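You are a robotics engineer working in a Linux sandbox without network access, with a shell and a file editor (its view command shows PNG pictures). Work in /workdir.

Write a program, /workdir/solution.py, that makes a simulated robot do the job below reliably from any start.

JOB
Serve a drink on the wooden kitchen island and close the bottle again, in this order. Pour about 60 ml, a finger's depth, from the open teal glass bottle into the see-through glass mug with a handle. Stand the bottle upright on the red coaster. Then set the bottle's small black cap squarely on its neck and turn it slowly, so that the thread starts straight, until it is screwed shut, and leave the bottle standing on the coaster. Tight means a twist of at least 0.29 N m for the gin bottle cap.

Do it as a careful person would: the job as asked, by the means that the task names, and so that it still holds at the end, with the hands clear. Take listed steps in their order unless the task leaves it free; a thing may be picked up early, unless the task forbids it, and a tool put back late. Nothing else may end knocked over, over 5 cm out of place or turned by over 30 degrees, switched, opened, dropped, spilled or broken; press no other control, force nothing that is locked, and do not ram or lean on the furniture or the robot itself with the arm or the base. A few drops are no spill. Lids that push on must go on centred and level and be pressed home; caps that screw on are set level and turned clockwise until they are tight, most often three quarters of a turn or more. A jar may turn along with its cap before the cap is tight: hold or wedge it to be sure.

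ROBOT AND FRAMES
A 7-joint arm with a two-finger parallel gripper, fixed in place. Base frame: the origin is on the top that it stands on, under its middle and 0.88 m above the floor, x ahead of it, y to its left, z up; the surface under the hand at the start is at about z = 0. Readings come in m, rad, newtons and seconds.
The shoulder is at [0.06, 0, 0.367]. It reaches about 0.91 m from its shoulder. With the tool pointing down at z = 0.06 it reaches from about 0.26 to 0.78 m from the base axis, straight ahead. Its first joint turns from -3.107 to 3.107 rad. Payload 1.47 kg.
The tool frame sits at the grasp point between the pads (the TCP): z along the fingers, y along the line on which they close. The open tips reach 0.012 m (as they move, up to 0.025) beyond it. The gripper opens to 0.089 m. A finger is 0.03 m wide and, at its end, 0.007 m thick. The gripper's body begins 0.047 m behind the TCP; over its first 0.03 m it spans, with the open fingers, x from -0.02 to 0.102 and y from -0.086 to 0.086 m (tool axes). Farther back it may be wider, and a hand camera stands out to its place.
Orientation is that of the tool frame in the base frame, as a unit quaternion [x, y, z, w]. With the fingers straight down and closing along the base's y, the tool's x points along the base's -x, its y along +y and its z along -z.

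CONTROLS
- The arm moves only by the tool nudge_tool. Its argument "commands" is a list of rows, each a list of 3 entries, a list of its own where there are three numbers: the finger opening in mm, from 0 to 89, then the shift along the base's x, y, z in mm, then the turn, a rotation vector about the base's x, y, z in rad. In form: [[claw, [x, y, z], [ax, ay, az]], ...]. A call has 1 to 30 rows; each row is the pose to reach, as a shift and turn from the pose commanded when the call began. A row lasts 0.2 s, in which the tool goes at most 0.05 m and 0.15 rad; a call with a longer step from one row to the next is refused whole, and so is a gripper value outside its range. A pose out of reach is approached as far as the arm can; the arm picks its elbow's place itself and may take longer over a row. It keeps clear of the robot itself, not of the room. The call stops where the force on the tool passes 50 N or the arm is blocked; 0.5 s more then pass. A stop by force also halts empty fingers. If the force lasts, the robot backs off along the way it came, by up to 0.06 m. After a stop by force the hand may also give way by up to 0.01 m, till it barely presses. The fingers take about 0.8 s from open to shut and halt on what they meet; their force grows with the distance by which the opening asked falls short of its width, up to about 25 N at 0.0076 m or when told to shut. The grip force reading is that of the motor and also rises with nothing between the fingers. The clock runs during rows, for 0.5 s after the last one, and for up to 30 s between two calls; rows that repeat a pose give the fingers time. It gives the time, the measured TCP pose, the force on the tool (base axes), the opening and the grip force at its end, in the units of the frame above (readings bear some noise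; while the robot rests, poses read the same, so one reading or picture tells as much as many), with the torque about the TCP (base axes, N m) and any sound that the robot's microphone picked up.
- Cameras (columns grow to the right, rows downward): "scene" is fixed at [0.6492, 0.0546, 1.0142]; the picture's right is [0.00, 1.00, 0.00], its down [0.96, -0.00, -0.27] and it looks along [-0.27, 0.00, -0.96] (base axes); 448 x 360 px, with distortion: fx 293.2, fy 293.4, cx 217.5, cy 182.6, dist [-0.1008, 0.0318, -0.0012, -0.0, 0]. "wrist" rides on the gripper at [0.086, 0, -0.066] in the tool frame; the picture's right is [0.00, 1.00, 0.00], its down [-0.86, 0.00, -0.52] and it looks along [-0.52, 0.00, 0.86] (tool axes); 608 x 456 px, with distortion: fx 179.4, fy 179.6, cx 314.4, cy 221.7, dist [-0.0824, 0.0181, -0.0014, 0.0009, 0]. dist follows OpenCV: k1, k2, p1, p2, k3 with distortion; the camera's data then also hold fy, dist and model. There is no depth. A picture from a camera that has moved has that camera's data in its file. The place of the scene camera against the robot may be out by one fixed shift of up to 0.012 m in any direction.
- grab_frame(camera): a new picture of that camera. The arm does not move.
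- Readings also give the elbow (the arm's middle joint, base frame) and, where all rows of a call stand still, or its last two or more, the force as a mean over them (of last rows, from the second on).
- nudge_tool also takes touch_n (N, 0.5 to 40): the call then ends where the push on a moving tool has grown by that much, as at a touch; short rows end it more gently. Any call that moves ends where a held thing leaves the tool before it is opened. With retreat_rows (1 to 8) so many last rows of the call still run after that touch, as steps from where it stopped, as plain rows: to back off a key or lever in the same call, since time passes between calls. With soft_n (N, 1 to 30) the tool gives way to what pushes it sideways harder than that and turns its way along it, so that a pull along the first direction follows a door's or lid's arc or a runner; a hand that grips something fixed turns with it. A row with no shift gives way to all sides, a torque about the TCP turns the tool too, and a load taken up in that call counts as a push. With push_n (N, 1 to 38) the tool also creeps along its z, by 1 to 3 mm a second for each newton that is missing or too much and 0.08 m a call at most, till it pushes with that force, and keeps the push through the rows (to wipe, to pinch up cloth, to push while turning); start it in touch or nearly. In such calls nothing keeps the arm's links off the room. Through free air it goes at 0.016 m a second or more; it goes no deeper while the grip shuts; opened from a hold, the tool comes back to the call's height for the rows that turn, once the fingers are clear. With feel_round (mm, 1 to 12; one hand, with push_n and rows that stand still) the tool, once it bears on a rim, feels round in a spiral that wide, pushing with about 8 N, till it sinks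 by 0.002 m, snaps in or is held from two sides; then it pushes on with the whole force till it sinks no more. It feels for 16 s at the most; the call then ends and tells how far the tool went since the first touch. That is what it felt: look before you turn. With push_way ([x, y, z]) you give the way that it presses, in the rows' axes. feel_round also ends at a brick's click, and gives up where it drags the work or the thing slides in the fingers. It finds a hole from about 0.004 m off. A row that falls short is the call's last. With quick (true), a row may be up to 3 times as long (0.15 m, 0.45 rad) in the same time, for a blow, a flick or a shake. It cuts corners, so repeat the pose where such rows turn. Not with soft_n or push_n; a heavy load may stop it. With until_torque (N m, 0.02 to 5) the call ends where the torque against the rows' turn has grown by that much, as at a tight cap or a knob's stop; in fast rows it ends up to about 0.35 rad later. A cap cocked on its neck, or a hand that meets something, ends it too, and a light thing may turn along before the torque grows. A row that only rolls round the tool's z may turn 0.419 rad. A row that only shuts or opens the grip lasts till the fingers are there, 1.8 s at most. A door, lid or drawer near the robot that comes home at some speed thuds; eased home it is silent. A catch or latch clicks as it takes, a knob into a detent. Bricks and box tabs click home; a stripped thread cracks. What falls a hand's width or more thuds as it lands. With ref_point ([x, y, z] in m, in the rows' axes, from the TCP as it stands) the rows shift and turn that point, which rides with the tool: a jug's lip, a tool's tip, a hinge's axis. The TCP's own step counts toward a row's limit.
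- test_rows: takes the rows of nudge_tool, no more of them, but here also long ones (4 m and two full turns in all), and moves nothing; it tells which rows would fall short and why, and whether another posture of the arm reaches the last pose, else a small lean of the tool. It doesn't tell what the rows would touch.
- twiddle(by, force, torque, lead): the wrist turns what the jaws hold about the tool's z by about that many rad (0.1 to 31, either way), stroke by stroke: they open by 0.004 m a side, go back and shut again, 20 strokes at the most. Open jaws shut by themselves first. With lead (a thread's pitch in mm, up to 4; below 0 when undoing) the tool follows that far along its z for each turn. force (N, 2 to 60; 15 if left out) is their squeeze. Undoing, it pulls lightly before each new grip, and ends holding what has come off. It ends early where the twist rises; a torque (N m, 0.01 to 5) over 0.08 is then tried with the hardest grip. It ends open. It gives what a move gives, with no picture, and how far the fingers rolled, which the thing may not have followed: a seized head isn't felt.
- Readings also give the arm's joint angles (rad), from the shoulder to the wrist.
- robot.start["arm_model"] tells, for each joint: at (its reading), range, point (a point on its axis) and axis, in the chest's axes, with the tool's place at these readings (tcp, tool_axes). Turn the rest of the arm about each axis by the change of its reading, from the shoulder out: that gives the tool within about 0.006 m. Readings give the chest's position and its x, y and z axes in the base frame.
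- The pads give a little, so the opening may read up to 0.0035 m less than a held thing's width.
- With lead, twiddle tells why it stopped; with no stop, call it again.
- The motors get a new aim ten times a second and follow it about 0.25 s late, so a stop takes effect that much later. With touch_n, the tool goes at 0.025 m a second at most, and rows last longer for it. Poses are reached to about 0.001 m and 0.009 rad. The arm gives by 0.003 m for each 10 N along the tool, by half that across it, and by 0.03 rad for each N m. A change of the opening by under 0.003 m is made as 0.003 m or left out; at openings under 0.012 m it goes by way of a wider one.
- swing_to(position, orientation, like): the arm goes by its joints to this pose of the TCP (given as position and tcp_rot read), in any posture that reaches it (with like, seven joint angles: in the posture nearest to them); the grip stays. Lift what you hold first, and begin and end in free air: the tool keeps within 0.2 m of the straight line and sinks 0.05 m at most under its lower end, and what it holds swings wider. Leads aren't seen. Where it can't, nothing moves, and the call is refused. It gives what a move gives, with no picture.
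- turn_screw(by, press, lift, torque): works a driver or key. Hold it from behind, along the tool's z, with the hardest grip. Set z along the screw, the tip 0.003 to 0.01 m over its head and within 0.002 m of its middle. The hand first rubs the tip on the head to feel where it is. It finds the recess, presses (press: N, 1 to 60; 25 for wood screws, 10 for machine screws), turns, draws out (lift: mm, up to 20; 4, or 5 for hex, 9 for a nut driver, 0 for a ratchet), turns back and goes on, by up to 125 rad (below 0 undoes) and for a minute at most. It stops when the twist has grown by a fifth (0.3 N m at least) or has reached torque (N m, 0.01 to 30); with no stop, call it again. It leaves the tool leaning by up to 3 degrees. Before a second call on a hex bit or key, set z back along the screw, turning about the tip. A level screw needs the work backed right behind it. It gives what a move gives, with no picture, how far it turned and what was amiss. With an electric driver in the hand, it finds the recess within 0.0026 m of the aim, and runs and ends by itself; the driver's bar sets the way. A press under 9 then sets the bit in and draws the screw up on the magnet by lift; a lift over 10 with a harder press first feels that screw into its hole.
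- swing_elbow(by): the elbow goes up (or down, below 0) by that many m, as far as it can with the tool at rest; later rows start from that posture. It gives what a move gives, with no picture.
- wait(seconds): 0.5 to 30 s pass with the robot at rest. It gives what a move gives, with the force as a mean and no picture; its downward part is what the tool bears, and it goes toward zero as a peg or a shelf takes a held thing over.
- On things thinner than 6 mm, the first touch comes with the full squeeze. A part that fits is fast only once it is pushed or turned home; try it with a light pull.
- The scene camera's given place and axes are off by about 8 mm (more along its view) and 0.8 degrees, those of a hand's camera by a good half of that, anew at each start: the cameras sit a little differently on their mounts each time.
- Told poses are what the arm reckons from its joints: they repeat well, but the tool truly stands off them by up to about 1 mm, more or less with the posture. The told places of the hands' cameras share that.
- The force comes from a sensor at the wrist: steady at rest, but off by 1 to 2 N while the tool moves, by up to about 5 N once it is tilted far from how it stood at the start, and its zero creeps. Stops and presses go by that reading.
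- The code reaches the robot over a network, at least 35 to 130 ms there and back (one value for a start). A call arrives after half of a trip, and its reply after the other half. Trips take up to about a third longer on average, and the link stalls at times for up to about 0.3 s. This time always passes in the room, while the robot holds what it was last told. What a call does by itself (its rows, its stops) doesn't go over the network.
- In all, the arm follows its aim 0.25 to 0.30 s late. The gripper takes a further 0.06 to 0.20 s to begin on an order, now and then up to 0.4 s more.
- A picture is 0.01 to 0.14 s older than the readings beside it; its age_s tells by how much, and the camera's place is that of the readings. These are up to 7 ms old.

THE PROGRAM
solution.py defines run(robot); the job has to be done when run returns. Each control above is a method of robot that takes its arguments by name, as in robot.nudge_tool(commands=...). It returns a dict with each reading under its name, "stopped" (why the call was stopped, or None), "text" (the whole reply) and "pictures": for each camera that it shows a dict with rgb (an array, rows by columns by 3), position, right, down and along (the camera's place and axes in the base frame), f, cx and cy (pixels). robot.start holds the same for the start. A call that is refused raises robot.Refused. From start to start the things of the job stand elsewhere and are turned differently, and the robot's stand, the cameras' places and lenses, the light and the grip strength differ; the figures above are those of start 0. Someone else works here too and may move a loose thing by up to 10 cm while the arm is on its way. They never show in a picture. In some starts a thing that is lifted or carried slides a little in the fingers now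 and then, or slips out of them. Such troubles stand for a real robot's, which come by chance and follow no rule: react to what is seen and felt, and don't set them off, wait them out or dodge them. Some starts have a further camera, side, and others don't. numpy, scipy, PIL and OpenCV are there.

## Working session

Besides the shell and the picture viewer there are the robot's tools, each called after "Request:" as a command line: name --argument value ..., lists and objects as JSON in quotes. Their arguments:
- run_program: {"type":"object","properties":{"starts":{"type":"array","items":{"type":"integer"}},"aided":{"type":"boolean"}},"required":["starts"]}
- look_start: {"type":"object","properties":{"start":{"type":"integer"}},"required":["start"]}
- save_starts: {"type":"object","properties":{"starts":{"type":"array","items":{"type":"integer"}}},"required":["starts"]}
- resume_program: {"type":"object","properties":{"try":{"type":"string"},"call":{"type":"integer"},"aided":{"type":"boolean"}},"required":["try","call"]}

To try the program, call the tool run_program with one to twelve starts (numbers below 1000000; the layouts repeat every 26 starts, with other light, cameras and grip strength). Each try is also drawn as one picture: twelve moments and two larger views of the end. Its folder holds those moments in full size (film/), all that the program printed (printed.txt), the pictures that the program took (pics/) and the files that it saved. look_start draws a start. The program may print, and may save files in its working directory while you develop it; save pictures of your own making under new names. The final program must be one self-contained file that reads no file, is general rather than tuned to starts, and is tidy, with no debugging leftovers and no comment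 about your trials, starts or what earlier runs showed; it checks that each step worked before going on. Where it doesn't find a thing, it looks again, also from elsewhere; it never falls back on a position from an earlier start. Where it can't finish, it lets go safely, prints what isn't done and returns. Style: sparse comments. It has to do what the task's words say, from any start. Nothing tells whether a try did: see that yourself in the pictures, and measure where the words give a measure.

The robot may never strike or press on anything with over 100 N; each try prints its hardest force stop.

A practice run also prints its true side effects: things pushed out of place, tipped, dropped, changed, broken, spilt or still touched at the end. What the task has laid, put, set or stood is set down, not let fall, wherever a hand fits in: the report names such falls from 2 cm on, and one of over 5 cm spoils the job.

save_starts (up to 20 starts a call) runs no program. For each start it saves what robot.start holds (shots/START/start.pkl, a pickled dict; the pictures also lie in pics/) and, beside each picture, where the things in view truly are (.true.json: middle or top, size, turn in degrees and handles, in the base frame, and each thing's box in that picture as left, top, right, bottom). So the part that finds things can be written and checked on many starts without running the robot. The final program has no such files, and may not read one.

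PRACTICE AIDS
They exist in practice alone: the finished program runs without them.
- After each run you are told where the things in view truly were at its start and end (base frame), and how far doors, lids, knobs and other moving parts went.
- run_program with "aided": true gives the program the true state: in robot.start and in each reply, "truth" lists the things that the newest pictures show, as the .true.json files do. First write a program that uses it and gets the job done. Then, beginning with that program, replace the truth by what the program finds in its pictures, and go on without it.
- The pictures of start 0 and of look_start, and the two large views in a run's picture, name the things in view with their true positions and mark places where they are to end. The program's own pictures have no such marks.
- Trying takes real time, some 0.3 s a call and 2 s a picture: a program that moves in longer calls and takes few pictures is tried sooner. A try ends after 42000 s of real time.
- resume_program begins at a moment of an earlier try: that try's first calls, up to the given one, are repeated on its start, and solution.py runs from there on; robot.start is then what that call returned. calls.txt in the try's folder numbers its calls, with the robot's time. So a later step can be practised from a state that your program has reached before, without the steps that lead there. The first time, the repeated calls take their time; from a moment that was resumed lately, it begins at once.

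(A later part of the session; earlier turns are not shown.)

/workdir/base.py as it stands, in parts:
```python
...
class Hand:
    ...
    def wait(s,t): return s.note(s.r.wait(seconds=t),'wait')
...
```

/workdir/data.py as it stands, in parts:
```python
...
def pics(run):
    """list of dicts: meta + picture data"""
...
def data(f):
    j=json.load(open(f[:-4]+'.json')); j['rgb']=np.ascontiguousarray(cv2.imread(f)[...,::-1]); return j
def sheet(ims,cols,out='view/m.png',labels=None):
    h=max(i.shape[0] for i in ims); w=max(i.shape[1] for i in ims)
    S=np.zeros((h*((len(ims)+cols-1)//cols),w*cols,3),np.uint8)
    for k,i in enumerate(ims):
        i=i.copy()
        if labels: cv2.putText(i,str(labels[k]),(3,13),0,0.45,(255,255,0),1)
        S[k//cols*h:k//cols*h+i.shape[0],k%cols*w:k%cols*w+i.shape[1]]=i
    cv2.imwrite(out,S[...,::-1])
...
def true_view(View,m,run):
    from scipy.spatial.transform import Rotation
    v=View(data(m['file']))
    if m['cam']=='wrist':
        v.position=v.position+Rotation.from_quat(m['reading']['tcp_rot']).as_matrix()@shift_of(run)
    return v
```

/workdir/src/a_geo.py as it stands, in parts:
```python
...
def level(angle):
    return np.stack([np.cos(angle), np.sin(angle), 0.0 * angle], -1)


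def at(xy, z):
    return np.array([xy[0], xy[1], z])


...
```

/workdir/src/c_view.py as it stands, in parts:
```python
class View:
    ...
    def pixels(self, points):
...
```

```bash
cd /workdir && cat > v2.py <<'EOF'
from data import *
import sys
for f in 'a_geo b_arm c_view d_shapes'.split(): exec(open('src/%s.py'%f).read())
ims=[];L=[]
for run in sys.argv[1:]:
    M=pics(run); a=[m for m in M if m['stack'][2]=='pour' and m['cam']=='wrist'][0]; b=[m for m in M if 'survey' in m['stack'] and m['cam']=='wrist'][2]; c_=[m for m in M if 'stand_bottle' in m['stack'] and m['cam']=='wrist'][0]
    for m in (b,a,c_):
        v=true_view(View,m,run); t=a['truth']['glass mug']; c=at(np.array(t['centre'][:2])-0.015*level(np.radians(t['yaw']))[:2],0.04)
        im=data(m['file'])['rgb']; u=v.pixels(c).astype(int); x0,y0=max(0,u[0]-70),max(0,u[1]-50)
        ims.append(cv2.resize(im[y0:y0+100,x0:x0+140],None,fx=3,fy=3,interpolation=cv2.INTER_CUBIC)); L.append(run[5:]+' %d'%m['n'])
sheet(ims,3,labels=L)
EOF
python3 v2.py runs/023_start16 runs/023_start21 runs/023_start17
```

```text
(no output)
```

View /workdir/view/m.png

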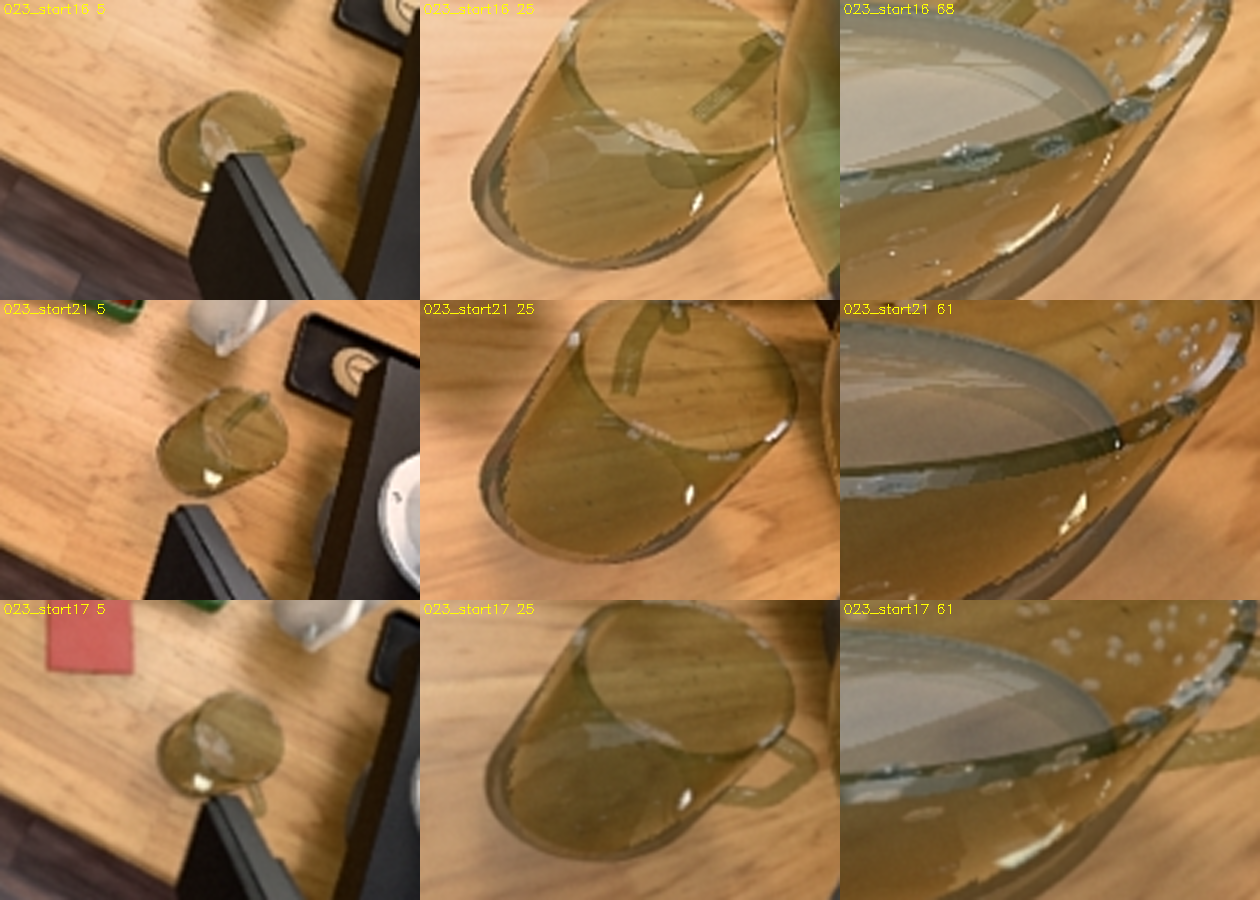

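```bash
cd /workdir && cat > solution.py <<'EOF'
import numpy as np, pickle
def run(robot):
    L=[]
    def rec(k,r): L.append((k,r['time_s'],r.get('mean force'),r['wrist_force'],r['wrist_torque']))
    for i in range(14):
        rec('move',robot.nudge_tool(commands=[[89,[0,0,3*(-1)**(i//3)],[0,0,0.04*(-1)**(i//3)]]]*2))
        for j in range(14): rec('wait',robot.wait(seconds=0.5))
    for i in range(25):
        rec('still',robot.nudge_tool(commands=[[89,[0,0,0],[0,0,0]]]*4))
    for i in range(40):
        rec('tiny',robot.nudge_tool(commands=[[89,[0,0,0.5*(-1)**i],[0,0,0]]]*2)); rec('wait',robot.wait(seconds=0.5))
    for i in range(40):
        rec('big',robot.nudge_tool(commands=[[89,[0,0,5],[0,0,0]],[89,[0,0,0],[0,0,0]]])); rec('wait',robot.wait(seconds=0.5))
    for i in range(10): rec('long',robot.wait(seconds=5))
    pickle.dump(L,open('s.pkl','wb')); print(robot.wait(seconds=0.5)['text'])
EOF
```

```text
(no output)
```

Request:
run_program --starts '[17,21]' --aided true

```text
start 17: the program ran to its end; ended at 475 s after 406 calls; force stops 0; side effects: none; picture: runs/024_start17/film.png
truly, at the start (base frame, m): gin bottle middle [0.636, 0.017, 0.122], turned -73.0 degrees; glass mug middle [0.251, 0.049, 0.05], turned 142.0 degrees; coaster middle [0.408, -0.034, 0.003], turned 116.0 degrees
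truly, at the end (base frame, m): gin bottle middle [0.636, 0.017, 0.122], turned -73.0 degrees; glass mug middle [0.251, 0.049, 0.05], turned 142.0 degrees; coaster middle [0.408, -0.034, 0.003], turned 116.0 degrees
time_s: 474.7
position: [0.3824, 0.0839, 0.437]
tcp_rot: [-0.04, 0.999, -0.001, 0.0]
wrist_force: [0.3, 0.0, 0.1]
mean force: [0.39, -0.05, 0.05]
wrist_torque: [-0.03, 0.05, -0.02]
gripper_width: 0.0889
grasp_force: 0.1
joint angles: [1.408, -0.798, -0.754, 2.154, -0.513, 1.621, -2.424]
elbow: [0.0659, -0.1861, 0.5991]
chest position: [0.0, 0.0001, 0.367]
chest axes: [[1.0, 0.0, 0.0], [0.0, 1.0, 0.0], [0.0, 0.0, 1.0]]

start 21: the program ran to its end; ended at 480 s after 406 calls; force stops 0; side effects: none; picture: runs/024_start21/film.png
truly, at the start (base frame, m): gin bottle middle [0.765, 0.114, 0.122], turned 91.0 degrees; glass mug middle [0.236, -0.018, 0.05], turned -110.0 degrees; coaster middle [0.54, -0.038, 0.003], turned -68.0 degrees
truly, at the end (base frame, m): gin bottle middle [0.765, 0.114, 0.122], turned 91.0 degrees; glass mug middle [0.236, -0.018, 0.05], turned -110.0 degrees; coaster middle [0.54, -0.038, 0.003], turned -68.0 degrees
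time_s: 479.8
position: [0.2983, 0.1155, 0.4756]
tcp_rot: [-0.038, 0.999, 0.001, 0.0]
wrist_force: [-0.5, 0.2, 0.3]
mean force: [-0.56, 0.06, 0.36]
wrist_torque: [-0.04, -0.06, 0.0]
gripper_width: 0.0889
grasp_force: 0.0
joint angles: [1.035, -0.768, -0.342, 2.204, -0.236, 1.672, -2.457]
elbow: [-0.011, -0.154, 0.6121]
chest position: [0.0, 0.0001, 0.3671]
chest axes: [[1.0, 0.0, 0.0], [0.0, 1.0, 0.0], [0.0, 0.0, 1.0]]
```

```bash
cd /workdir && wc -l src/*.py && cat build.sh && cat src/a_geo.py src/b_arm.py
```

```text
   71 src/a_geo.py
  169 src/b_arm.py
   89 src/c_view.py
   72 src/d_shapes.py
   58 src/e_eyes.py
  582 src/f_job.py
  109 src/z_log.py
 1150 total
# usage: sh build.sh final | sh build.sh STOP_AT SKIP
cat src/a_geo.py src/b_arm.py src/c_view.py src/d_shapes.py src/e_eyes.py src/f_job.py > solution.py
if [ "$1" != final ]; then printf '\n_STOP_AT,_SKIP="%s",%s\n' "$1" "${2:-0}" >> solution.py; cat src/z_log.py >> solution.py; fi
python3 -c "import ast;ast.parse(open('solution.py').read())"
"""Pour a drink into the mug, stand the bottle on the coaster and screw its cap on."""
import copy

import cv2
import numpy as np
from scipy.spatial.transform import Rotation

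UP = np.array([0.0, 0.0, 1.0])
ALL_ROUND = np.arange(32) * np.pi / 16

# Shapes, as (radius, height) from the foot upwards.
BOTTLE = [(0.0394, 0.005), (0.0394, 0.168), (0.0143, 0.2095)]
MUG = [(0.038, 0.0), (0.038, 0.1)]
CAP = [(0.0175, 0.0), (0.0175, 0.024)]
NECK_RADIUS, NECK_TOP, RING_Z = 0.0135, 0.243, 0.217
COASTER_Z = 0.006


class Failed(Exception):
    pass


def rot(vector):
    return Rotation.from_rotvec(vector).as_matrix()


def rotvec(matrix):
    return Rotation.from_matrix(matrix).as_rotvec()


def level(angle):
    return np.stack([np.cos(angle), np.sin(angle), 0.0 * angle], -1)


def at(xy, z):
    return np.array([xy[0], xy[1], z])


def heading(way):
    return np.arctan2(way[1], way[0])


def wrapped(angle):
    return (angle + np.pi) % (2 * np.pi) - np.pi


def bearing(xy):
    return np.arctan2(xy[1], xy[0] - 0.06)


def leaning(yaw, lean):
    """Tool axes: fingers down, tipped by lean towards yaw, the camera on that side."""
    z = np.sin(lean) * level(yaw) - np.cos(lean) * UP
    x = np.cos(lean) * level(yaw) + np.sin(lean) * UP
    return np.c_[x, np.cross(z, x), z]


def sideways(yaw, roll=0.0):
    """Tool axes: fingers level along yaw, the camera on top, then rolled to the left."""
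    return leaning(yaw, np.pi / 2) @ rot([0, 0, -roll])


def tip_pose(x, y, yaw, lean, up=0.0):
    """The tool pose in which the fingers, shut on the cap, end just over this spot of the top, or higher by up."""
    axes = leaning(yaw, lean)
    return np.array([x, y, 0.0025 + 0.015 * abs(np.sin(lean)) + up]) - 0.023 * axes[:, 2], axes


def grid(centre, half, step):
    span = np.arange(-half, half + step / 2, step)
    return np.stack(np.meshgrid(span, span), -1).reshape(-1, 2) + np.asarray(centre)[:2]

# Balls (x, y, z, radius) that cover the hand and a held bottle, in the tool frame.
HAND_BALLS = np.array([
    [0, 0, -0.25, 0.06], [0, 0, -0.20, 0.055], [0, 0, -0.16, 0.05], [0, 0, -0.12, 0.045],
    [0, 0.04, -0.085, 0.04], [0, -0.04, -0.085, 0.04], [0, 0.06, -0.04, 0.025],
    [0, -0.06, -0.04, 0.025], [0, 0.045, -0.005, 0.017], [0, -0.045, -0.005, 0.017], [0.075, 0, -0.07, 0.035]])
BOTTLE_BALLS = np.array([[x, 0, 0, 0.047] for x in (-0.10, -0.06, -0.02, 0.02)])


class Arm:
    """The robot's readings and moves, and a model of its joints for planning."""

    def __init__(self, robot):
        self.robot = robot
        self.reading = robot.start
        self.claw = 89
        model = robot.start["arm_model"]
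        chest = np.array(robot.start["chest position"])
        self.zero = np.array(model["at"])
        self.range = np.array(model["range"])
        self.pivots = np.array(model["point"]) + chest
        self.hinges = np.array(model["axis"]) / np.linalg.norm(model["axis"], axis=1)[:, None]
        self.tool = np.array(model["tcp"]) + chest, rot(rotvec(np.array(model["tool_axes"]).T))

    position = property(lambda self: np.array(self.reading["position"]))
    axes = property(lambda self: Rotation.from_quat(self.reading["tcp_rot"]).as_matrix())
    joints = property(lambda self: np.array(self.reading["joint angles"]))
    width = property(lambda self: self.reading["gripper_width"])
    force = property(lambda self: np.array(self.reading["wrist_force"]))
    torque = property(lambda self: np.array(self.reading["wrist_torque"]))

    def chain(self, joints):
        turns = rot(self.hinges * (joints - self.zero)[:, None])
        axes, shift, pivots, hinges = np.eye(3), np.zeros(3), [], []
        for turn, pivot, hinge in zip(turns, self.pivots, self.hinges):
            pivots.append(axes @ pivot + shift)
            hinges.append(axes @ hinge)
            shift = shift + axes @ (pivot - turn @ pivot)
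            axes = axes @ turn
        return axes @ self.tool[0] + shift, axes @ self.tool[1], np.array(pivots), np.array(hinges)

    def solve(self, position, axes, seed):
        """Joint angles near seed that reach the pose with room to spare, or None."""
        joints, (low, high) = np.array(seed, float), (self.range + [0.06, -0.06]).T
        for _ in range(40):
            tcp, now, pivots, hinges = self.chain(joints)
            error = np.r_[position - tcp, 0.3 * rotvec(axes @ now.T)]
            if np.linalg.norm(error) < 5e-4:
                return joints if np.linalg.norm(pivots[4] - pivots[1]) < 0.644 else None
            jacobian = np.vstack([np.cross(hinges, tcp - pivots).T, 0.3 * hinges.T])
            for _ in range(2):
                step = jacobian.T @ np.linalg.solve(jacobian @ jacobian.T + 1e-4 * np.eye(6), error)
                jacobian[:, (joints >= high) & (step > 0) | (joints <= low) & (step < 0)] = 0
            joints = np.clip(joints + step * min(1, 0.3 / np.abs(step).max()), low, high)
        return None

    def posture(self, position, axes):
        """Joint angles with the elbow up and the wrist above the line of the fingers."""
        facing = bearing(position - 0.25 * axes[:, 2])
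        if axes[2, 2] > -0.4:
            aside = (facing - heading(axes[:, 2]) + 1) % (2 * np.pi) - 1
            roll = np.arctan2(axes[2, 1], axes[2, 0])
            seed = [facing, 0.9, 0, 1.6, 0.9 * (aside - np.pi), 0.8 + 0.5 * aside, 2.8 - roll]
        else:
            seed = [bearing(position), 0.1, 0, 1.9, 0, 1.0, wrapped(facing - heading(axes[:, 0]))]
        return self.solve(position, axes, seed)

    def balls(self, joints, with_bottle):
        tcp, axes, pivots, hinges = self.chain(joints)
        held = np.vstack([HAND_BALLS, BOTTLE_BALLS]) if with_bottle else HAND_BALLS
        forearm = pivots[4] - np.outer(np.linspace(0, 0.32, 9), hinges[4])
        return np.vstack([tcp + held[:, :3] @ axes.T, forearm]), np.r_[held[:, 3], 0.07, [0.055] * 8]

    def nudge(self, steps, **options):
        """Runs (shift, turn) rows; tells whether the call was stopped."""
        rows = [[self.claw, (1000 * np.asarray(shift, float)).tolist(), np.asarray(turn, float).tolist()]
                for shift, turn in steps]
        self.reading = self.robot.nudge_tool(commands=rows, **options)
        return bool(self.reading["stopped"])

    def follow(self, poses, pace=0.04, turn=0.14, **options):
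        """Goes through the poses; tells whether it was stopped on the way."""
        path, (last, last_axes) = [], (self.position, self.axes)
        for position, axes in poses:
            shift, twist = position - last, rotvec(axes @ last_axes.T)
            count = int(max(np.linalg.norm(shift) / pace, np.linalg.norm(twist) / turn)) + 1
            path += [(last + shift * k / count, rot(twist * k / count) @ last_axes) for k in range(1, count + 1)]
            last, last_axes = position, axes
        path += [] if options else path[-1:]
        origin, size = (self.position, self.axes), min(30, int(2.9 / turn))
        for first in range(0, len(path), size):
            part = path[first:first + size]
            if self.nudge([(p - origin[0], rotvec(a @ origin[1].T)) for p, a in part], **options):
                return True
            origin = part[-1]
        return False

    def travel(self, poses, **speeds):
        if self.follow(poses, **speeds) or np.linalg.norm(self.position - poses[-1][0]) > 0.015:
            raise Failed(self.reading["stopped"] or "the arm fell short of a move")

    def move(self, position, axes=None, **speeds):
        self.travel([(position, self.axes if axes is None else axes)], **speeds)

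    def settle(self, position, axes, within=0.0008):
        self.move(position, axes)
        for _ in range(3):
            if np.linalg.norm(self.position - position) > within:
                self.move(position, axes)

    def feel(self, position, axes, force, pace=0.004):
        """Goes slowly to the pose; tells whether it touched something first."""
        return self.follow([(position, axes)], pace=pace, touch_n=force)

    def spin_to(self, angle, rate=0.35):
        """Turns the last joint to this angle."""
        by = angle - self.joints[6]
        count = min(30, int(abs(by) / rate) + 1)
        self.nudge([((0, 0, 0), self.axes[:, 2] * by * k / count) for k in range(1, count + 1)])

    def swing(self, position, axes):
        joints = self.posture(position, axes)
        if joints is None:
            raise Failed("a pose is out of reach")
        for _ in range(3):
            try:
                self.reading = self.robot.swing_to(position=position.tolist(), like=joints.tolist(),
                                                   orientation=Rotation.from_matrix(axes).as_quat().tolist())
                break
            except self.robot.Refused:
                self.move(*self.chain((self.joints + joints) / 2)[:2])
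        if np.linalg.norm(self.position - position) > 0.015:
            raise Failed("the arm fell short of a swing")

    def grip(self, opening):
        self.claw = opening
        self.nudge([((0, 0, 0), (0, 0, 0))] * 2)

    def weigh(self, seconds=0.5):
        """The time and the weight that the tool bears."""
        self.reading = self.robot.wait(seconds=seconds)
        return self.reading["time_s"], -self.reading["mean force"][2]


class Room:
    """The island's edge, and what the arm has to keep clear of."""

    def __init__(self, yaw, offset):
        self.yaw, self.offset = yaw, offset
        self.along, self.out = level(yaw), level(yaw + np.pi / 2)

    def point(self, ahead, inset, z=0.0):
        return np.multiply.outer(ahead, self.along) + np.multiply.outer(self.offset - inset, self.out) + z * UP

    def inset(self, points):
        return self.offset - points[..., :2] @ self.out[:2]

    def clearance(self, centres, radii, posts):
        """The least gap to upright posts (xy, radius, height), the robot's stand and the kitchen things."""
        z, inset = centres[:, 2], self.inset(centres)
        gaps = [np.linalg.norm(np.maximum(centres - [0.14, 0.23, 0.11], 0), axis=1)]
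        for start, height in ((0.26, 0.14), (0.40, 0.42)):
            gaps.append(np.hypot(np.maximum(start - inset, 0), np.maximum(z - height, 0)))
        for xy, radius, height in [*posts, ((0.03, 0), 0.11, 0.45), ((-0.1, 0.18), 0.04, 1.0)]:
            aside = np.linalg.norm(centres[:, :2] - xy, axis=1) - radius
            gaps.append(np.hypot(np.maximum(aside, 0), np.maximum(z - height, 0)))
        over_top = np.hypot(np.minimum(inset, 0), np.maximum(z, 0)) - radii
        return min((np.array(gaps) - radii).min(), 3 * over_top.min())
```

```bash
cd /workdir && cat src/f_job.py
```

```text
GRASP_Z, CARRY_Z, HIGH_Z, CAP_CARRY_Z = 0.118, 0.27, 0.36, 0.31
DRINK_N, EBB_S = 0.6, 4.5
TIGHT_NM, PRESS_N = 0.3, 37
SURVEY_SCORE = {"coaster": 0.5, "bottle": 0.4, "cap": 0.54, "mug": 0.48}
SURVEY_POSES = ((0.4, -0.08, -1.1), (0.62, -0.08, -1.1), (0.3, -0.08, -1.7), (0.72, 0.0, -1.1), (0.5, 0.02, -1.1))
TAKE_LEAN, LEAVE_LEAN = -0.45, 1.12
CAP_CLAW = 66
STEPS = ("pour the drink", "stand the bottle on the coaster", "set the cap on", "screw the cap shut")
POUR, STAND, CAP_ON, SCREW = STEPS


class Job:
    def __init__(self, robot):
        self.arm = Arm(robot)
        self.eyes = Eyes(self.arm)
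        self.room = None
        self.place = {}
        self.done = set()
        self.poured = self.threaded = 0.0
        self.holding = self.cap_pose = None
        self.ring = self.first_ring = self.weight = None

    def work(self):
        self.survey()
        if STAND not in self.done:
            self.take_bottle()
            if POUR not in self.done:
                self.pour()
            self.stand_bottle()
        if CAP_ON not in self.done:
            self.set_cap(*self.take_cap())
        self.screw_cap()
        self.tighten()

    # Planning

    def posts(self, *names):
        sizes = {"bottle": [(0.05, 0.19), (0.025, 0.255)], "mug": [(0.04, 0.1), (0.06, 0.085)]}
        return [(self.place[name], *size) for name in names for size in sizes[name]]

    def choose(self, options, posts=(), with_bottle=False):
        """Of (cost, choice, poses) options, the choice whose poses suit the arm best."""
        best = (np.inf, None)
        for cost, choice, poses in sorted(options, key=lambda option: option[0]):
            extra = 0
            for pose in poses:
                joints = self.arm.posture(*pose) if cost + extra < best[0] else None
                gap = -1 if joints is None else self.room.clearance(*self.arm.balls(joints, with_bottle), posts)
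                if gap < -0.01:
                    break
                strain = max(0, abs(joints[6]) - 2.8) + abs(joints[2]) + max(0, 1.2 - joints[3]) / 2
                extra = max(extra, 3 * strain + 40 * max(0, 0.04 - gap))
            else:
                best = min(best, (cost + extra, choice), key=lambda pair: pair[0])
        if best[1] is None:
            raise Failed("there is no free way for the arm")
        return best[1]

    def side_way(self, spot):
        """The yaw from which to hold a bottle standing at spot, and how far to draw back from it."""
        options = []
        for yaw in np.arange(-2.6, 0.05, 0.1) + self.room.yaw:
            for back in (0.17, 0.12, 0.075):
                poses = [(at(spot, z) - by * level(yaw), sideways(yaw))
                         for by, z in ((0, GRASP_Z), (back, GRASP_Z), (back, HIGH_Z))]
                options.append((0.5 * abs(yaw - self.room.yaw + 1.3) + 15 * (0.17 - back), (yaw, back), poses))
        return self.choose(options, self.posts("mug"))

    def rise(self):
        position = self.arm.position
        if position[2] < HIGH_Z - 0.02:
            reach = np.hypot(position[0] - 0.06, position[1])
            self.arm.follow([(at(position, HIGH_Z) - max(0, reach - 0.7) * level(bearing(position)), self.arm.axes)])

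    # Finding things

    def locate(self, score, views, near, reach, z=0.0, step=0.006, avoid=()):
        """The spot on the island's free strip where a shape fits best, and its score in the three best views."""
        def fit(spots, gap):
            feet = self.room.point(*spots.T, z)
            free = (spots[:, 1] > 0) & (spots[:, 1] < 0.32)
            for spot in avoid:
                free &= np.linalg.norm(feet[:, :2] - spot, axis=1) > 0.06
            return np.where(free, np.sort([score(view, feet, gap) for view in views], 0)[-3:].mean(0), -1)

        centre = near[:2] @ self.room.along[:2], self.room.inset(near)
        spot, value = search(fit, centre, reach, step, step / 6)
        return self.room.point(*spot)[:2], value

    def survey(self):
        """Looks along the island from its side, from more and more places till all is found."""
        self.rise()
        self.room = self.room or self.eyes.island()
        names = ["coaster"] * (not self.bottle_z()) + ["bottle"] + ["cap"] * (CAP_ON not in self.done) + ["mug"]
        views = [self.eyes.wrist()]
        for count, (ahead, inset, turn) in enumerate(SURVEY_POSES):
            poses = [(self.room.point(ahead, inset, 0.4), leaning(self.room.yaw + turn + 0.2 * k, 0.9))
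                     for k in range(6)]
            self.arm.swing(*self.choose([(0.3 * k, pose, [pose]) for k, pose in enumerate(poses)]))
            views.append(self.eyes.wrist())
            missing = self.find_all(names, views, 1.03 - 0.03 * count) if count else True
            if not missing:
                return
        raise Failed(f"the {missing} is not to be seen")

    def find_all(self, names, views, strictness):
        """Finds the things in the wrist views and the scene; tells the first that is missing."""
        scene, found = self.eyes.scene(), {}
        for name in names:
            spot, value = self.locate(SCORES[name], views if name == "coaster" else views + [scene],
                                      self.room.point(0.55, 0.16), (0.42, 0.16), step=0.007,
                                      avoid=found.values() if name == "mug" else ())
            if value < strictness * SURVEY_SCORE[name]:
                return name
            found[name] = spot
            if name == "coaster":
                seen, value = self.locate(coaster_score, [scene], spot, 0.054)
                if value > 0.6:
                    self.eyes.scene_shift += at(spot - seen, 0)
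                    scene = scene.placed(scene.position + at(spot - seen, 0), scene.axes)
        self.place.update(found)

    def refind(self, name, views, least, z=0.0, needed=True):
        """Looks for a thing near where it was; tells how far it has gone."""
        was = self.place[name]
        spot, value = self.locate(SCORES[name], views, was, 0.13, z, 0.005)
        if value > least:
            self.place[name] = spot
        elif needed and np.linalg.norm(spot - was) > 0.012:
            raise Failed(f"the {name} is not where it was")
        return np.linalg.norm(self.place[name] - was)

    def bottle_z(self):
        on_coaster = self.place and np.linalg.norm(self.place["bottle"] - self.place["coaster"]) < 0.045
        return COASTER_Z if on_coaster else 0.0

    def check_standing(self, within):
        if np.linalg.norm(self.place["bottle"] - self.place["coaster"]) > within:
            self.done.discard(STAND)
            raise Failed("the bottle is off the middle of the coaster")

    # The bottle

    def take_bottle(self):
        arm, eyes = self.arm, self.eyes
        for _ in range(4):
            yaw, back = self.side_way(self.place["bottle"])
            axes, way, z = sideways(yaw), level(yaw), self.bottle_z()
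            self.rise()
            arm.swing(at(self.place["bottle"], HIGH_Z) - back * way, axes)
            scene = [eyes.scene()]
            if max(self.refind(name, scene, 0.6, needed=False) for name in ("bottle", "mug")) > 0.03:
                continue
            arm.move(at(self.place["bottle"], GRASP_Z) - back * way, axes)
            if self.refind("bottle", [eyes.wrist()], 0.25, z) > 0.03:
                continue
            arm.settle(at(self.place["bottle"], GRASP_Z + z) - 0.08 * way, axes, 0.002)
            if self.refind("bottle", [eyes.wrist()], 0.25, z) < 0.012:
                break
        else:
            raise Failed("the bottle does not stay in its place")
        grasp = at(self.place["bottle"], GRASP_Z + z)
        arm.settle(grasp - 0.055 * way, axes)
        arm.feel(grasp, axes, 4, 0.008)
        if np.linalg.norm(arm.position - grasp) > 0.006:
            raise Failed("the fingers did not get round the bottle")
        empty = arm.force[2]
        arm.grip(0)
        if not 0.076 < arm.width < 0.086:
            raise Failed("the bottle was not grasped")
        self.holding = "bottle"
        self.ring = self.first_ring = eyes.held_ring(np.array([RING_Z - GRASP_Z, 0, 0]))
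        arm.move(grasp + 0.02 * UP, axes, pace=0.005)
        self.weight = empty - arm.force[2]
        self.check_hold(0.008)

    def check_hold(self, slide=np.inf):
        """Sees how the bottle sits in the fingers now."""
        if self.arm.width < 0.076:
            raise Failed("the bottle slipped out")
        self.ring = self.eyes.held_ring(self.ring)
        if self.slid() > slide:
            raise Failed("the bottle slid in the fingers")

    def slid(self):
        return self.first_ring[0] - self.ring[0]

    def lift(self):
        self.arm.move(at(self.arm.position, CARRY_Z + self.slid()), pace=0.02)

    def carry(self, position, yaw, roll):
        """Takes the bottle to another pose, turning it about the point that suits the arm."""
        axes, options = self.arm.axes, []
        yaw0 = yaw + wrapped(heading(axes[:, 2]) - yaw)
        for lever in (0.0, 0.1, 0.2, 0.3):
            start = np.r_[self.arm.position - lever * level(yaw0), yaw0, np.arctan2(axes[2, 1], axes[2, 0])]
            poses = [(step[:3] + lever * level(step[3]), sideways(*step[3:]))
                     for step in np.linspace(start, np.r_[position - lever * level(yaw), yaw, roll], 7)[1:]]
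            options.append((lever, poses, poses[:-1]))
        self.arm.travel(self.choose(options, with_bottle=True), pace=0.025, turn=0.1)

    def upright_pose(self, foot, yaw):
        """The tool pose that stands the bottle upright on foot, as it sits in the fingers now."""
        pitch = np.arctan2(self.ring[2] - self.first_ring[2], self.ring[0])
        axes = sideways(yaw) @ rot([0, pitch, 0])
        return foot + RING_Z * UP - axes @ self.ring, axes

    def set_down(self, spot, z, yaw, back):
        arm = self.arm
        self.check_hold()
        position, axes = self.upright_pose(at(spot, z + 0.04), yaw)
        if arm.position[2] > position[2] + 0.01:
            arm.travel([(at(position, arm.position[2]), axes), (position, axes)], pace=0.02)
            self.check_hold()
            arm.move(*self.upright_pose(at(spot, z + 0.03), yaw), pace=0.01)
        position, axes = self.upright_pose(at(spot, z - 0.015), yaw)
        if not arm.feel(position, axes, 5):
            raise Failed("nothing was felt under the bottle")
        self.place["bottle"] = spot
        self.draw_back(back)

    def draw_back(self, by):
        arm = self.arm
        arm.grip(89)
        self.holding = None
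        start, way = arm.position, arm.axes[:, 2] * [1, 1, 0]
        arm.move(start - 0.06 * way, pace=0.012)
        arm.move(start - by * way)

    def stand_bottle(self):
        self.check_hold()
        self.lift()
        for _ in range(4):
            yaw, back = self.side_way(self.place["coaster"])
            self.carry(at(self.place["coaster"], CARRY_Z + self.slid()) - min(back, 0.1) * level(yaw), yaw, 0)
            if self.refind("coaster", [self.eyes.scene()], 0.55) < 0.03:
                break
        self.set_down(self.place["coaster"], COASTER_Z, yaw, back)
        self.refind("bottle", [self.eyes.wrist()], 0.25, COASTER_Z)
        self.check_standing(0.012)
        self.done.add(STAND)

    # Pouring

    def pour_pose(self, yaw, tilt):
        axes = sideways(yaw, tilt)
        lip = self.ring + [NECK_TOP - RING_Z, -NECK_RADIUS, 0]
        position = at(self.place["mug"], 0.112) - 0.018 * level(yaw + np.pi / 2) - axes @ lip
        position[2] = max(position[2], 0.125 + 0.1 * max(0, 1.3 - tilt))
        return position, axes

    def watch_pose(self):
        """A pose on the way to the mug from which the wrist camera sees it beside the bottle."""
        options = []
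        for turn in np.arange(-3.0, -1.5, 0.1):
            for back in (0.1, 0.05):
                yaw = self.room.yaw + turn
                position = at(self.place["mug"], 0.24) - 0.1 * level(yaw + np.pi / 2) - back * level(yaw)
                options.append((abs(turn + 2.6) + 6 * (0.1 - back), (position, yaw), [(position, sideways(yaw, 0.9))]))
        return self.choose(options, with_bottle=True)

    def pour_way(self):
        options = [(abs(turn + 2.6), yaw, [self.pour_pose(yaw, tilt) for tilt in (1.3, 1.8, 0.9)])
                   for turn in np.arange(-3.6, -1.9, 0.1) for yaw in [turn + self.room.yaw]]
        return self.choose(options, with_bottle=True)

    def pour(self):
        arm, eyes = self.arm, self.eyes
        for _ in range(4):
            self.lift()
            self.check_hold(0.02)
            self.carry(*self.watch_pose(), 0.9)
            self.check_hold(0.028)
            if self.refind("mug", [eyes.wrist(), eyes.scene()], 0.38) > 0.03:
                continue
            yaw = self.pour_way()
            self.carry(at(self.pour_pose(yaw, 0.9)[0], 0.24), yaw, 0.9)
            arm.move(*self.pour_pose(yaw, 0.9), pace=0.015)
            if self.refind("mug", [eyes.wrist(), eyes.scene()], 0.48, needed=False) < 0.02:
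                break
        else:
            raise Failed("the mug does not stay in its place")
        self.check_hold(0.032)
        try:
            self.meter(yaw)
        finally:
            tilt = np.arctan2(arm.axes[2, 1], arm.axes[2, 0])
            arm.follow([self.pour_pose(yaw, back) for back in np.arange(tilt - 0.1, 0.85, -0.1)], turn=0.12)

    def meter(self, yaw):
        """Tips the bottle step by step, from short of the tilt at which its weight says that it will run."""
        arm, tilt = self.arm, np.clip(1.53 - 0.065 * (self.weight - 7), 1.0, 1.53)
        arm.travel([self.pour_pose(yaw, step) for step in np.linspace(0.9, tilt, 4)], pace=0.02, turn=0.07)
        self.check_hold(0.035)
        while self.poured < DRINK_N - 0.04:
            tilt += min(0.04, (DRINK_N + 0.03 - self.poured) / 8)
            if tilt > 2.3:
                raise Failed("the bottle has run dry")
            arm.move(*self.pour_pose(yaw, tilt))
            self.poured += self.let_run()
        self.done.add(POUR)

    def let_run(self):
        """Rests while the flow ebbs; tells the weight poured. Readings only compare within one rest."""
        began, readings = self.arm.reading["time_s"] - 0.1, [self.arm.weigh()]
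        while True:
            readings.append(self.arm.weigh())
            times, weights = np.transpose(readings)
            above_lip = np.polyfit(np.exp((began - times) / EBB_S), weights, 1)[0]
            to_come = above_lip * np.exp((began - times[-1] - 0.9) / EBB_S)
            if self.poured + above_lip - 0.9 * to_come > DRINK_N or to_come < 0.06 and len(readings) > 2:
                return above_lip - to_come if above_lip > 0.1 or self.poured > 0.1 else 0.0

    # The cap

    def cap_way(self, spot):
        options = []
        for lean in (0.0, 0.2, 0.35, 0.5, 0.65, 0.8, LEAVE_LEAN):
            for aside in np.arange(-1.75, 1.8, 0.25):
                axes = leaning(bearing(spot) + aside, lean)
                poses = [(at(spot, z), axes) for z in (0.03 if lean < 0.6 else 0.09, 0.12, 0.21, CAP_CARRY_Z)]
                options.append((2 * lean + 0.3 * abs(aside), (bearing(spot) + aside, lean), poses))
        return self.choose(options, self.posts("mug", "bottle"))

    def cap_end(self, views, lines):
        """The way that the cap's closed end points, along the line that fits best."""
        sight = views[-1].position - at(self.place["cap"], 0)
        fits = [cap_fit(views, self.place["cap"], line * np.copysign(1, line @ sight)) for line in lines]
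        _, self.place["cap"], end = max(fits, key=lambda fit: fit[0])
        return end

    def come_over_cap(self, axes):
        self.rise()
        self.arm.swing(at(self.place["cap"], HIGH_Z) - 0.06 * level(bearing(self.place["cap"])), axes)
        self.arm.claw = CAP_CLAW
        self.arm.move(at(self.place["cap"], CAP_CARRY_Z), axes)

    def turning_spot(self):
        """A spot near the cap, and a yaw, with room for a quarter turn."""
        spot, room = self.place["cap"], self.room
        spots = [spot] + [room.point(ahead, inset)[:2] for ahead in np.arange(0.35, 0.7, 0.04) for inset in (0.07, 0.13)]
        options = [(10 * np.linalg.norm(to - spot) + abs(turn + 1.3), (to, room.yaw + turn),
                    [tip_pose(*to, room.yaw + turn, lean, up) for up in (0, 0.28) for lean in (LEAVE_LEAN, TAKE_LEAN)])
                   for to in spots for turn in (-1.3, -1.7, -0.9)]
        return self.choose(options, self.posts("mug", "bottle"))

    def turning_way(self, end):
        """Steps (x, y, yaw, lean) that give the cap a quarter turn, or else take it to where they can."""
        spot, (to, yaw), options = self.place["cap"], self.turning_spot(), []
        for turn in ALL_ROUND[::2]:
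            take, askew = (yaw, 0) if end[2] else (heading(end), 8 * abs(np.sin(2 * turn)))
            take += turn
            ways = [(3 * lean + askew + cost, leave, lean, lean) for lean in (0, 0.4, 0.8, LEAVE_LEAN)
                    for cost, leave in ((0, yaw if end[2] else yaw + turn), (4, take), (5, yaw))]
            if end[2] < 0 or end[2] == turn == 0:
                ways.append((-1.5, yaw, TAKE_LEAN, LEAVE_LEAN))
            for cost, leave, first, last in ways:
                yaws = bearing(spot) + wrapped(np.array([take, leave]) - bearing(spot))
                steps = np.linspace([*spot, yaws[0], first], [*to, yaws[1], last], 6)
                poses = [tip_pose(*steps[0], up) for up in (0, 0.28)] + [tip_pose(*step, 0.025) for step in steps]
                options.append((cost + 0.3 * np.ptp(yaws), steps, poses))
        return self.choose(options, self.posts("mug", "bottle"))

    def turn_cap(self, end):
        """Brings a cap that is hard to reach, lies or is upside down one step nearer to standing ready."""
        arm = self.arm
        for _ in range(2):
            steps = self.turning_way(end)
            yaw, lean = steps[0, 2:]
            self.come_over_cap(leaning(yaw, lean))
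            arm.settle(*tip_pose(*steps[0], 0.035), 0.002)
            if abs(end @ level(yaw)) < 0.5 or self.cap_end([self.eyes.wrist()], [end]) @ end > 0:
                break
            end = -end
        steps[0, :2] = self.place["cap"] + (0.0045 if lean < 0 and not end[2] else 0.008 * max(lean, 0)) * level(yaw)[:2]
        if arm.feel(*tip_pose(*steps[0]), 4):
            raise Failed("the fingers did not get round the cap")
        arm.grip(0)
        self.check_cap(0.02, 0.044)
        arm.travel([tip_pose(*step, 0.025) for step in steps], pace=0.012, turn=0.1)
        arm.feel(*tip_pose(*steps[-1], -0.006), 3, 0.003)
        self.place["cap"] = steps[-1, :2]
        arm.grip(CAP_CLAW)

    def take_cap(self):
        """Tells where the cap's foot is in the tool frame, and the lean at which the tool holds it level."""
        arm, eyes = self.arm, self.eyes
        for _ in range(8):
            yaw, lean = self.cap_way(self.place["cap"])
            axes = leaning(yaw, lean)
            self.come_over_cap(axes)
            far = eyes.wrist()
            if self.refind("cap", [far], 0.33) > 0.02:
                continue
            arm.move(at(self.place["cap"], 0.09), axes, pace=0.03)
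            near = eyes.wrist()
            if self.refind("cap", [near], 0.27) > 0.02:
                continue
            end = self.cap_end([far, near], [UP, *level(ALL_ROUND / 2)])
            if end[2] > 0 and lean < 0.6:
                break
            self.turn_cap(end)
        else:
            raise Failed("the cap does not stand ready")
        arm.settle(at(self.place["cap"], 0.055), axes, 0.0015)
        if arm.feel(at(self.place["cap"], 0.026 + 0.008 * lean), axes, 4):
            raise Failed("the fingers did not get round the cap")
        self.place["cap"] = self.locate(cap_score, [eyes.wrist()], self.place["cap"], 0.012, step=0.002)[0]
        foot = axes.T @ (at(self.place["cap"], 0) - arm.position) * [1, 0, 1]
        arm.grip(0)
        self.holding = "cap"
        self.cap_pose = arm.position, axes
        self.check_cap()
        arm.move(arm.position + 0.02 * UP, axes, pace=0.005)
        arm.move(self.way_up(axes), axes, pace=0.03)
        self.check_cap()
        return foot, lean

    def way_up(self, axes):
        """Where to lift the cap to: towards the bottle, if there is room."""
        start = self.arm.position
        towards, options = level(heading(self.place["bottle"] - start[:2])), []
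        for by in (0.0, 0.05, 0.1):
            top = at(start, CAP_CARRY_Z) + by * towards
            options.append((-10 * by, top, [(point, axes) for point in np.linspace(start, top, 6) if by]))
        return self.choose(options, self.posts("mug", "bottle"))

    def check_cap(self, least=0.031, most=0.037):
        if not least < self.arm.width < most:
            raise Failed("the cap is not between the fingers")

    def find_neck(self, foot, axes):
        arm, ahead = self.arm, axes[:, 0] * [1, 1, 0] / np.hypot(*axes[:2, 0])
        for _ in range(4):
            position = at(self.place["bottle"], COASTER_Z + NECK_TOP + 0.015) - axes @ foot - 0.035 * ahead
            arm.move(at(position, CAP_CARRY_Z), axes, pace=0.03)
            arm.settle(position, axes, 0.002)
            self.check_cap()
            view = [self.eyes.wrist()]
            if self.refind("bottle", view, 0.3, COASTER_Z) < 0.012:
                self.check_standing(0.025)
                return self.locate(neck_score, view, self.place["bottle"], 0.005, COASTER_Z, 0.001)[0]
        raise Failed("the bottle does not stay in its place")

    def set_cap(self, foot, lean):
        """Lowers the level cap on the neck; where it meets the rim, lifts it and tries beside that spot."""
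        arm, axes = self.arm, leaning(bearing(self.place["bottle"]), lean)
        aim = at(self.find_neck(foot, axes), COASTER_Z + NECK_TOP) - axes @ foot
        guesses, rim = grid(aim, 0.005, 0.00015), aim[2]
        odds = (1 + np.sum((guesses - aim[:2]) ** 2, axis=1) / 0.002 ** 2) ** -4
        for _ in range(25):
            arm.move(at(guesses[odds.argmax()], aim[2] + 0.012), axes, pace=0.015)
            if not any(arm.feel(at(arm.position, aim[2] - depth), axes, force, 0.002)
                       for depth, force in ((0.008, 2), (0.034, 3))):
                raise Failed("the neck was not felt")
            if arm.position[2] < rim - 0.012:
                break
            rim = max(rim, arm.position[2])
            odds *= 1 - 0.9 * np.exp(-(np.linalg.norm(guesses - arm.position[:2], axis=1) / 0.0006) ** 4)
            arm.move(at(arm.position, aim[2] + 0.012), axes, pace=0.006)
        else:
            raise Failed("the cap did not go over the neck")
        self.place["bottle"] = (arm.position + arm.axes @ foot)[:2]
        arm.grip(55)
        self.holding, self.threaded = None, 0.0
        self.done.add(CAP_ON)
        arm.move(at(arm.position, CAP_CARRY_Z), axes, pace=0.015)

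    def find_top(self):
        """Finds the capped bottle from above; a place that agrees with the picture stays as it was felt."""
        arm, felt = self.arm, self.place["bottle"]
        for _ in range(4):
            yaw = bearing(self.place["bottle"])
            position, axes = at(self.place["bottle"], 0.32) - 0.05 * level(yaw), leaning(yaw, 0)
            if np.linalg.norm(arm.position - position) > 0.15:
                arm.swing(at(position, HIGH_Z), axes)
            arm.move(position, axes)
            view = [self.eyes.wrist()]
            if self.refind("bottle", view, 0.3, COASTER_Z) < 0.012:
                seen = self.locate(cap_score, view, self.place["bottle"], 0.008, COASTER_Z + NECK_TOP - 0.018, 0.002)[0]
                self.place["bottle"] = felt if np.linalg.norm(seen - felt) < 0.003 else seen
                return self.check_standing(0.025)
        raise Failed("the bottle does not stay in its place")

    def over_bottle(self, z, spin):
        """Points the tool straight down at the cap, with the last joint at this angle."""
        arm, spot = self.arm, self.place["bottle"]
        arm.spin_to(spin)
        axes = leaning(heading(arm.axes[:, 0]), 0)
        arm.settle(at(spot, z), axes)
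        return axes

    def screw_cap(self):
        arm = self.arm
        self.find_top()
        arm.move(at(self.place["bottle"], 0.3))
        axes = self.over_bottle(0.285, -2.7)
        arm.settle(at(self.place["bottle"], 0.257), axes)
        arm.grip(0)
        if 0.02 < arm.width < 0.031:
            self.done.discard(CAP_ON)
        self.check_cap()
        arm.nudge([((0, 0, 0), (0, 0, 0))] * 6, push_n=5)
        height, spin = arm.position[2], arm.joints[6]
        stuck = any(arm.nudge([((0, 0, 0), (0, 0, -rate * k)) for k in range(1, count + 1)], push_n=5, until_torque=0.2)
                    for rate, count in ((0.05, 28), (0.1, 20), (0.1, 16)))
        if stuck and self.threaded + height - arm.position[2] < 0.0012:
            arm.spin_to(max(spin - 0.3, -3), 0.1)
            raise Failed("the thread did not start straight")
        self.threaded += height - arm.position[2]
        arm.grip(89)

    def tighten(self):
        """Presses the palm on the cap, so that the bottle cannot spin, and turns."""
        arm, spot = self.arm, self.place["bottle"]
        axes = self.over_bottle(0.22, -1.5)
        arm.weigh()
        zero = arm.torque[2]
        if not arm.feel(at(spot, 0.195), axes, 3, 0.002):
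            raise Failed("the cap was not felt")
        out = level(bearing(spot))
        shifted, tipped = np.zeros(3), np.zeros(3)
        for _ in range(5):
            depth = np.clip((PRESS_N - arm.force[2]) / 1600, -0.009, 0.009)
            shift = at(spot - arm.position[:2], -depth) - 0.25 * depth * out
            tip = np.cross(arm.axes[:, 2], -UP) + 0.9 * depth * np.cross(UP, out)
            arm.nudge([(shift * k / 3, tip * k / 3) for k in (1, 2, 3)])
            shifted, tipped = shifted + shift, tipped + tip
        tight = 0
        while tight < 4 and arm.joints[6] < 2.5:
            if arm.nudge([((0, 0, 0), rot(tipped) @ -UP * 0.05 * k) for k in (1, 2, 3)]):
                break
            tight += arm.torque[2] - zero > TIGHT_NM
        arm.nudge([(-shifted * k / 6, -tipped * k / 6) for k in range(1, 7)])
        arm.move(at(arm.position, 0.3), pace=0.02)
        if tight < 4:
            raise Failed("the cap did not come tight")
        self.done.add(SCREW)
        self.over_bottle(0.32, 0.0)
        self.find_top()

    def let_go(self):
        """Puts back what the hand holds and takes the hand clear."""
        arm = self.arm
        if self.holding == "bottle" and arm.width > 0.07:
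            self.place["bottle"] = spot = self.place["coaster" if POUR in self.done else "bottle"]
            yaw, back = self.side_way(spot)
            if np.linalg.norm(arm.position[:2] - spot) > 0.02 or arm.axes[2, 0] < 0.97:
                self.lift()
                self.carry(at(spot, CARRY_Z + self.slid()), yaw, 0)
            self.set_down(spot, self.bottle_z(), heading(arm.axes[:, 2]), back)
        elif self.holding == "cap" and arm.width > 0.02 and arm.position[2] > 0.04:
            position, axes = self.cap_pose
            arm.travel([(at(arm.position, CAP_CARRY_Z), arm.axes), (at(position, CAP_CARRY_Z), axes),
                        (position + 0.025 * UP, axes)], pace=0.025)
            arm.feel(position - 0.004 * UP, axes, 3)
        elif arm.axes[2, 2] > -0.4 and np.linalg.norm(arm.position[:2] - self.place["bottle"]) < 0.075:
            self.draw_back(0.075)
        arm.grip(max(arm.claw, CAP_CLAW))
        self.holding = None
        self.rise()
        arm.grip(89)


def run(robot):
    job, troubles = Job(robot), []
    while len(troubles) < 16:
        try:
            job.work()
            return
        except (Failed, robot.Refused) as trouble:
            print("Trouble:", trouble)
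            troubles.append(str(trouble))
        try:
            job.let_go()
        except (Failed, robot.Refused) as trouble:
            print("Trouble in letting go:", trouble)
        if troubles.count(troubles[-1]) > 3 and "left the tool" not in troubles[-1]:
            break
    print("Not done:", "; ".join(step for step in STEPS if step not in job.done))
```

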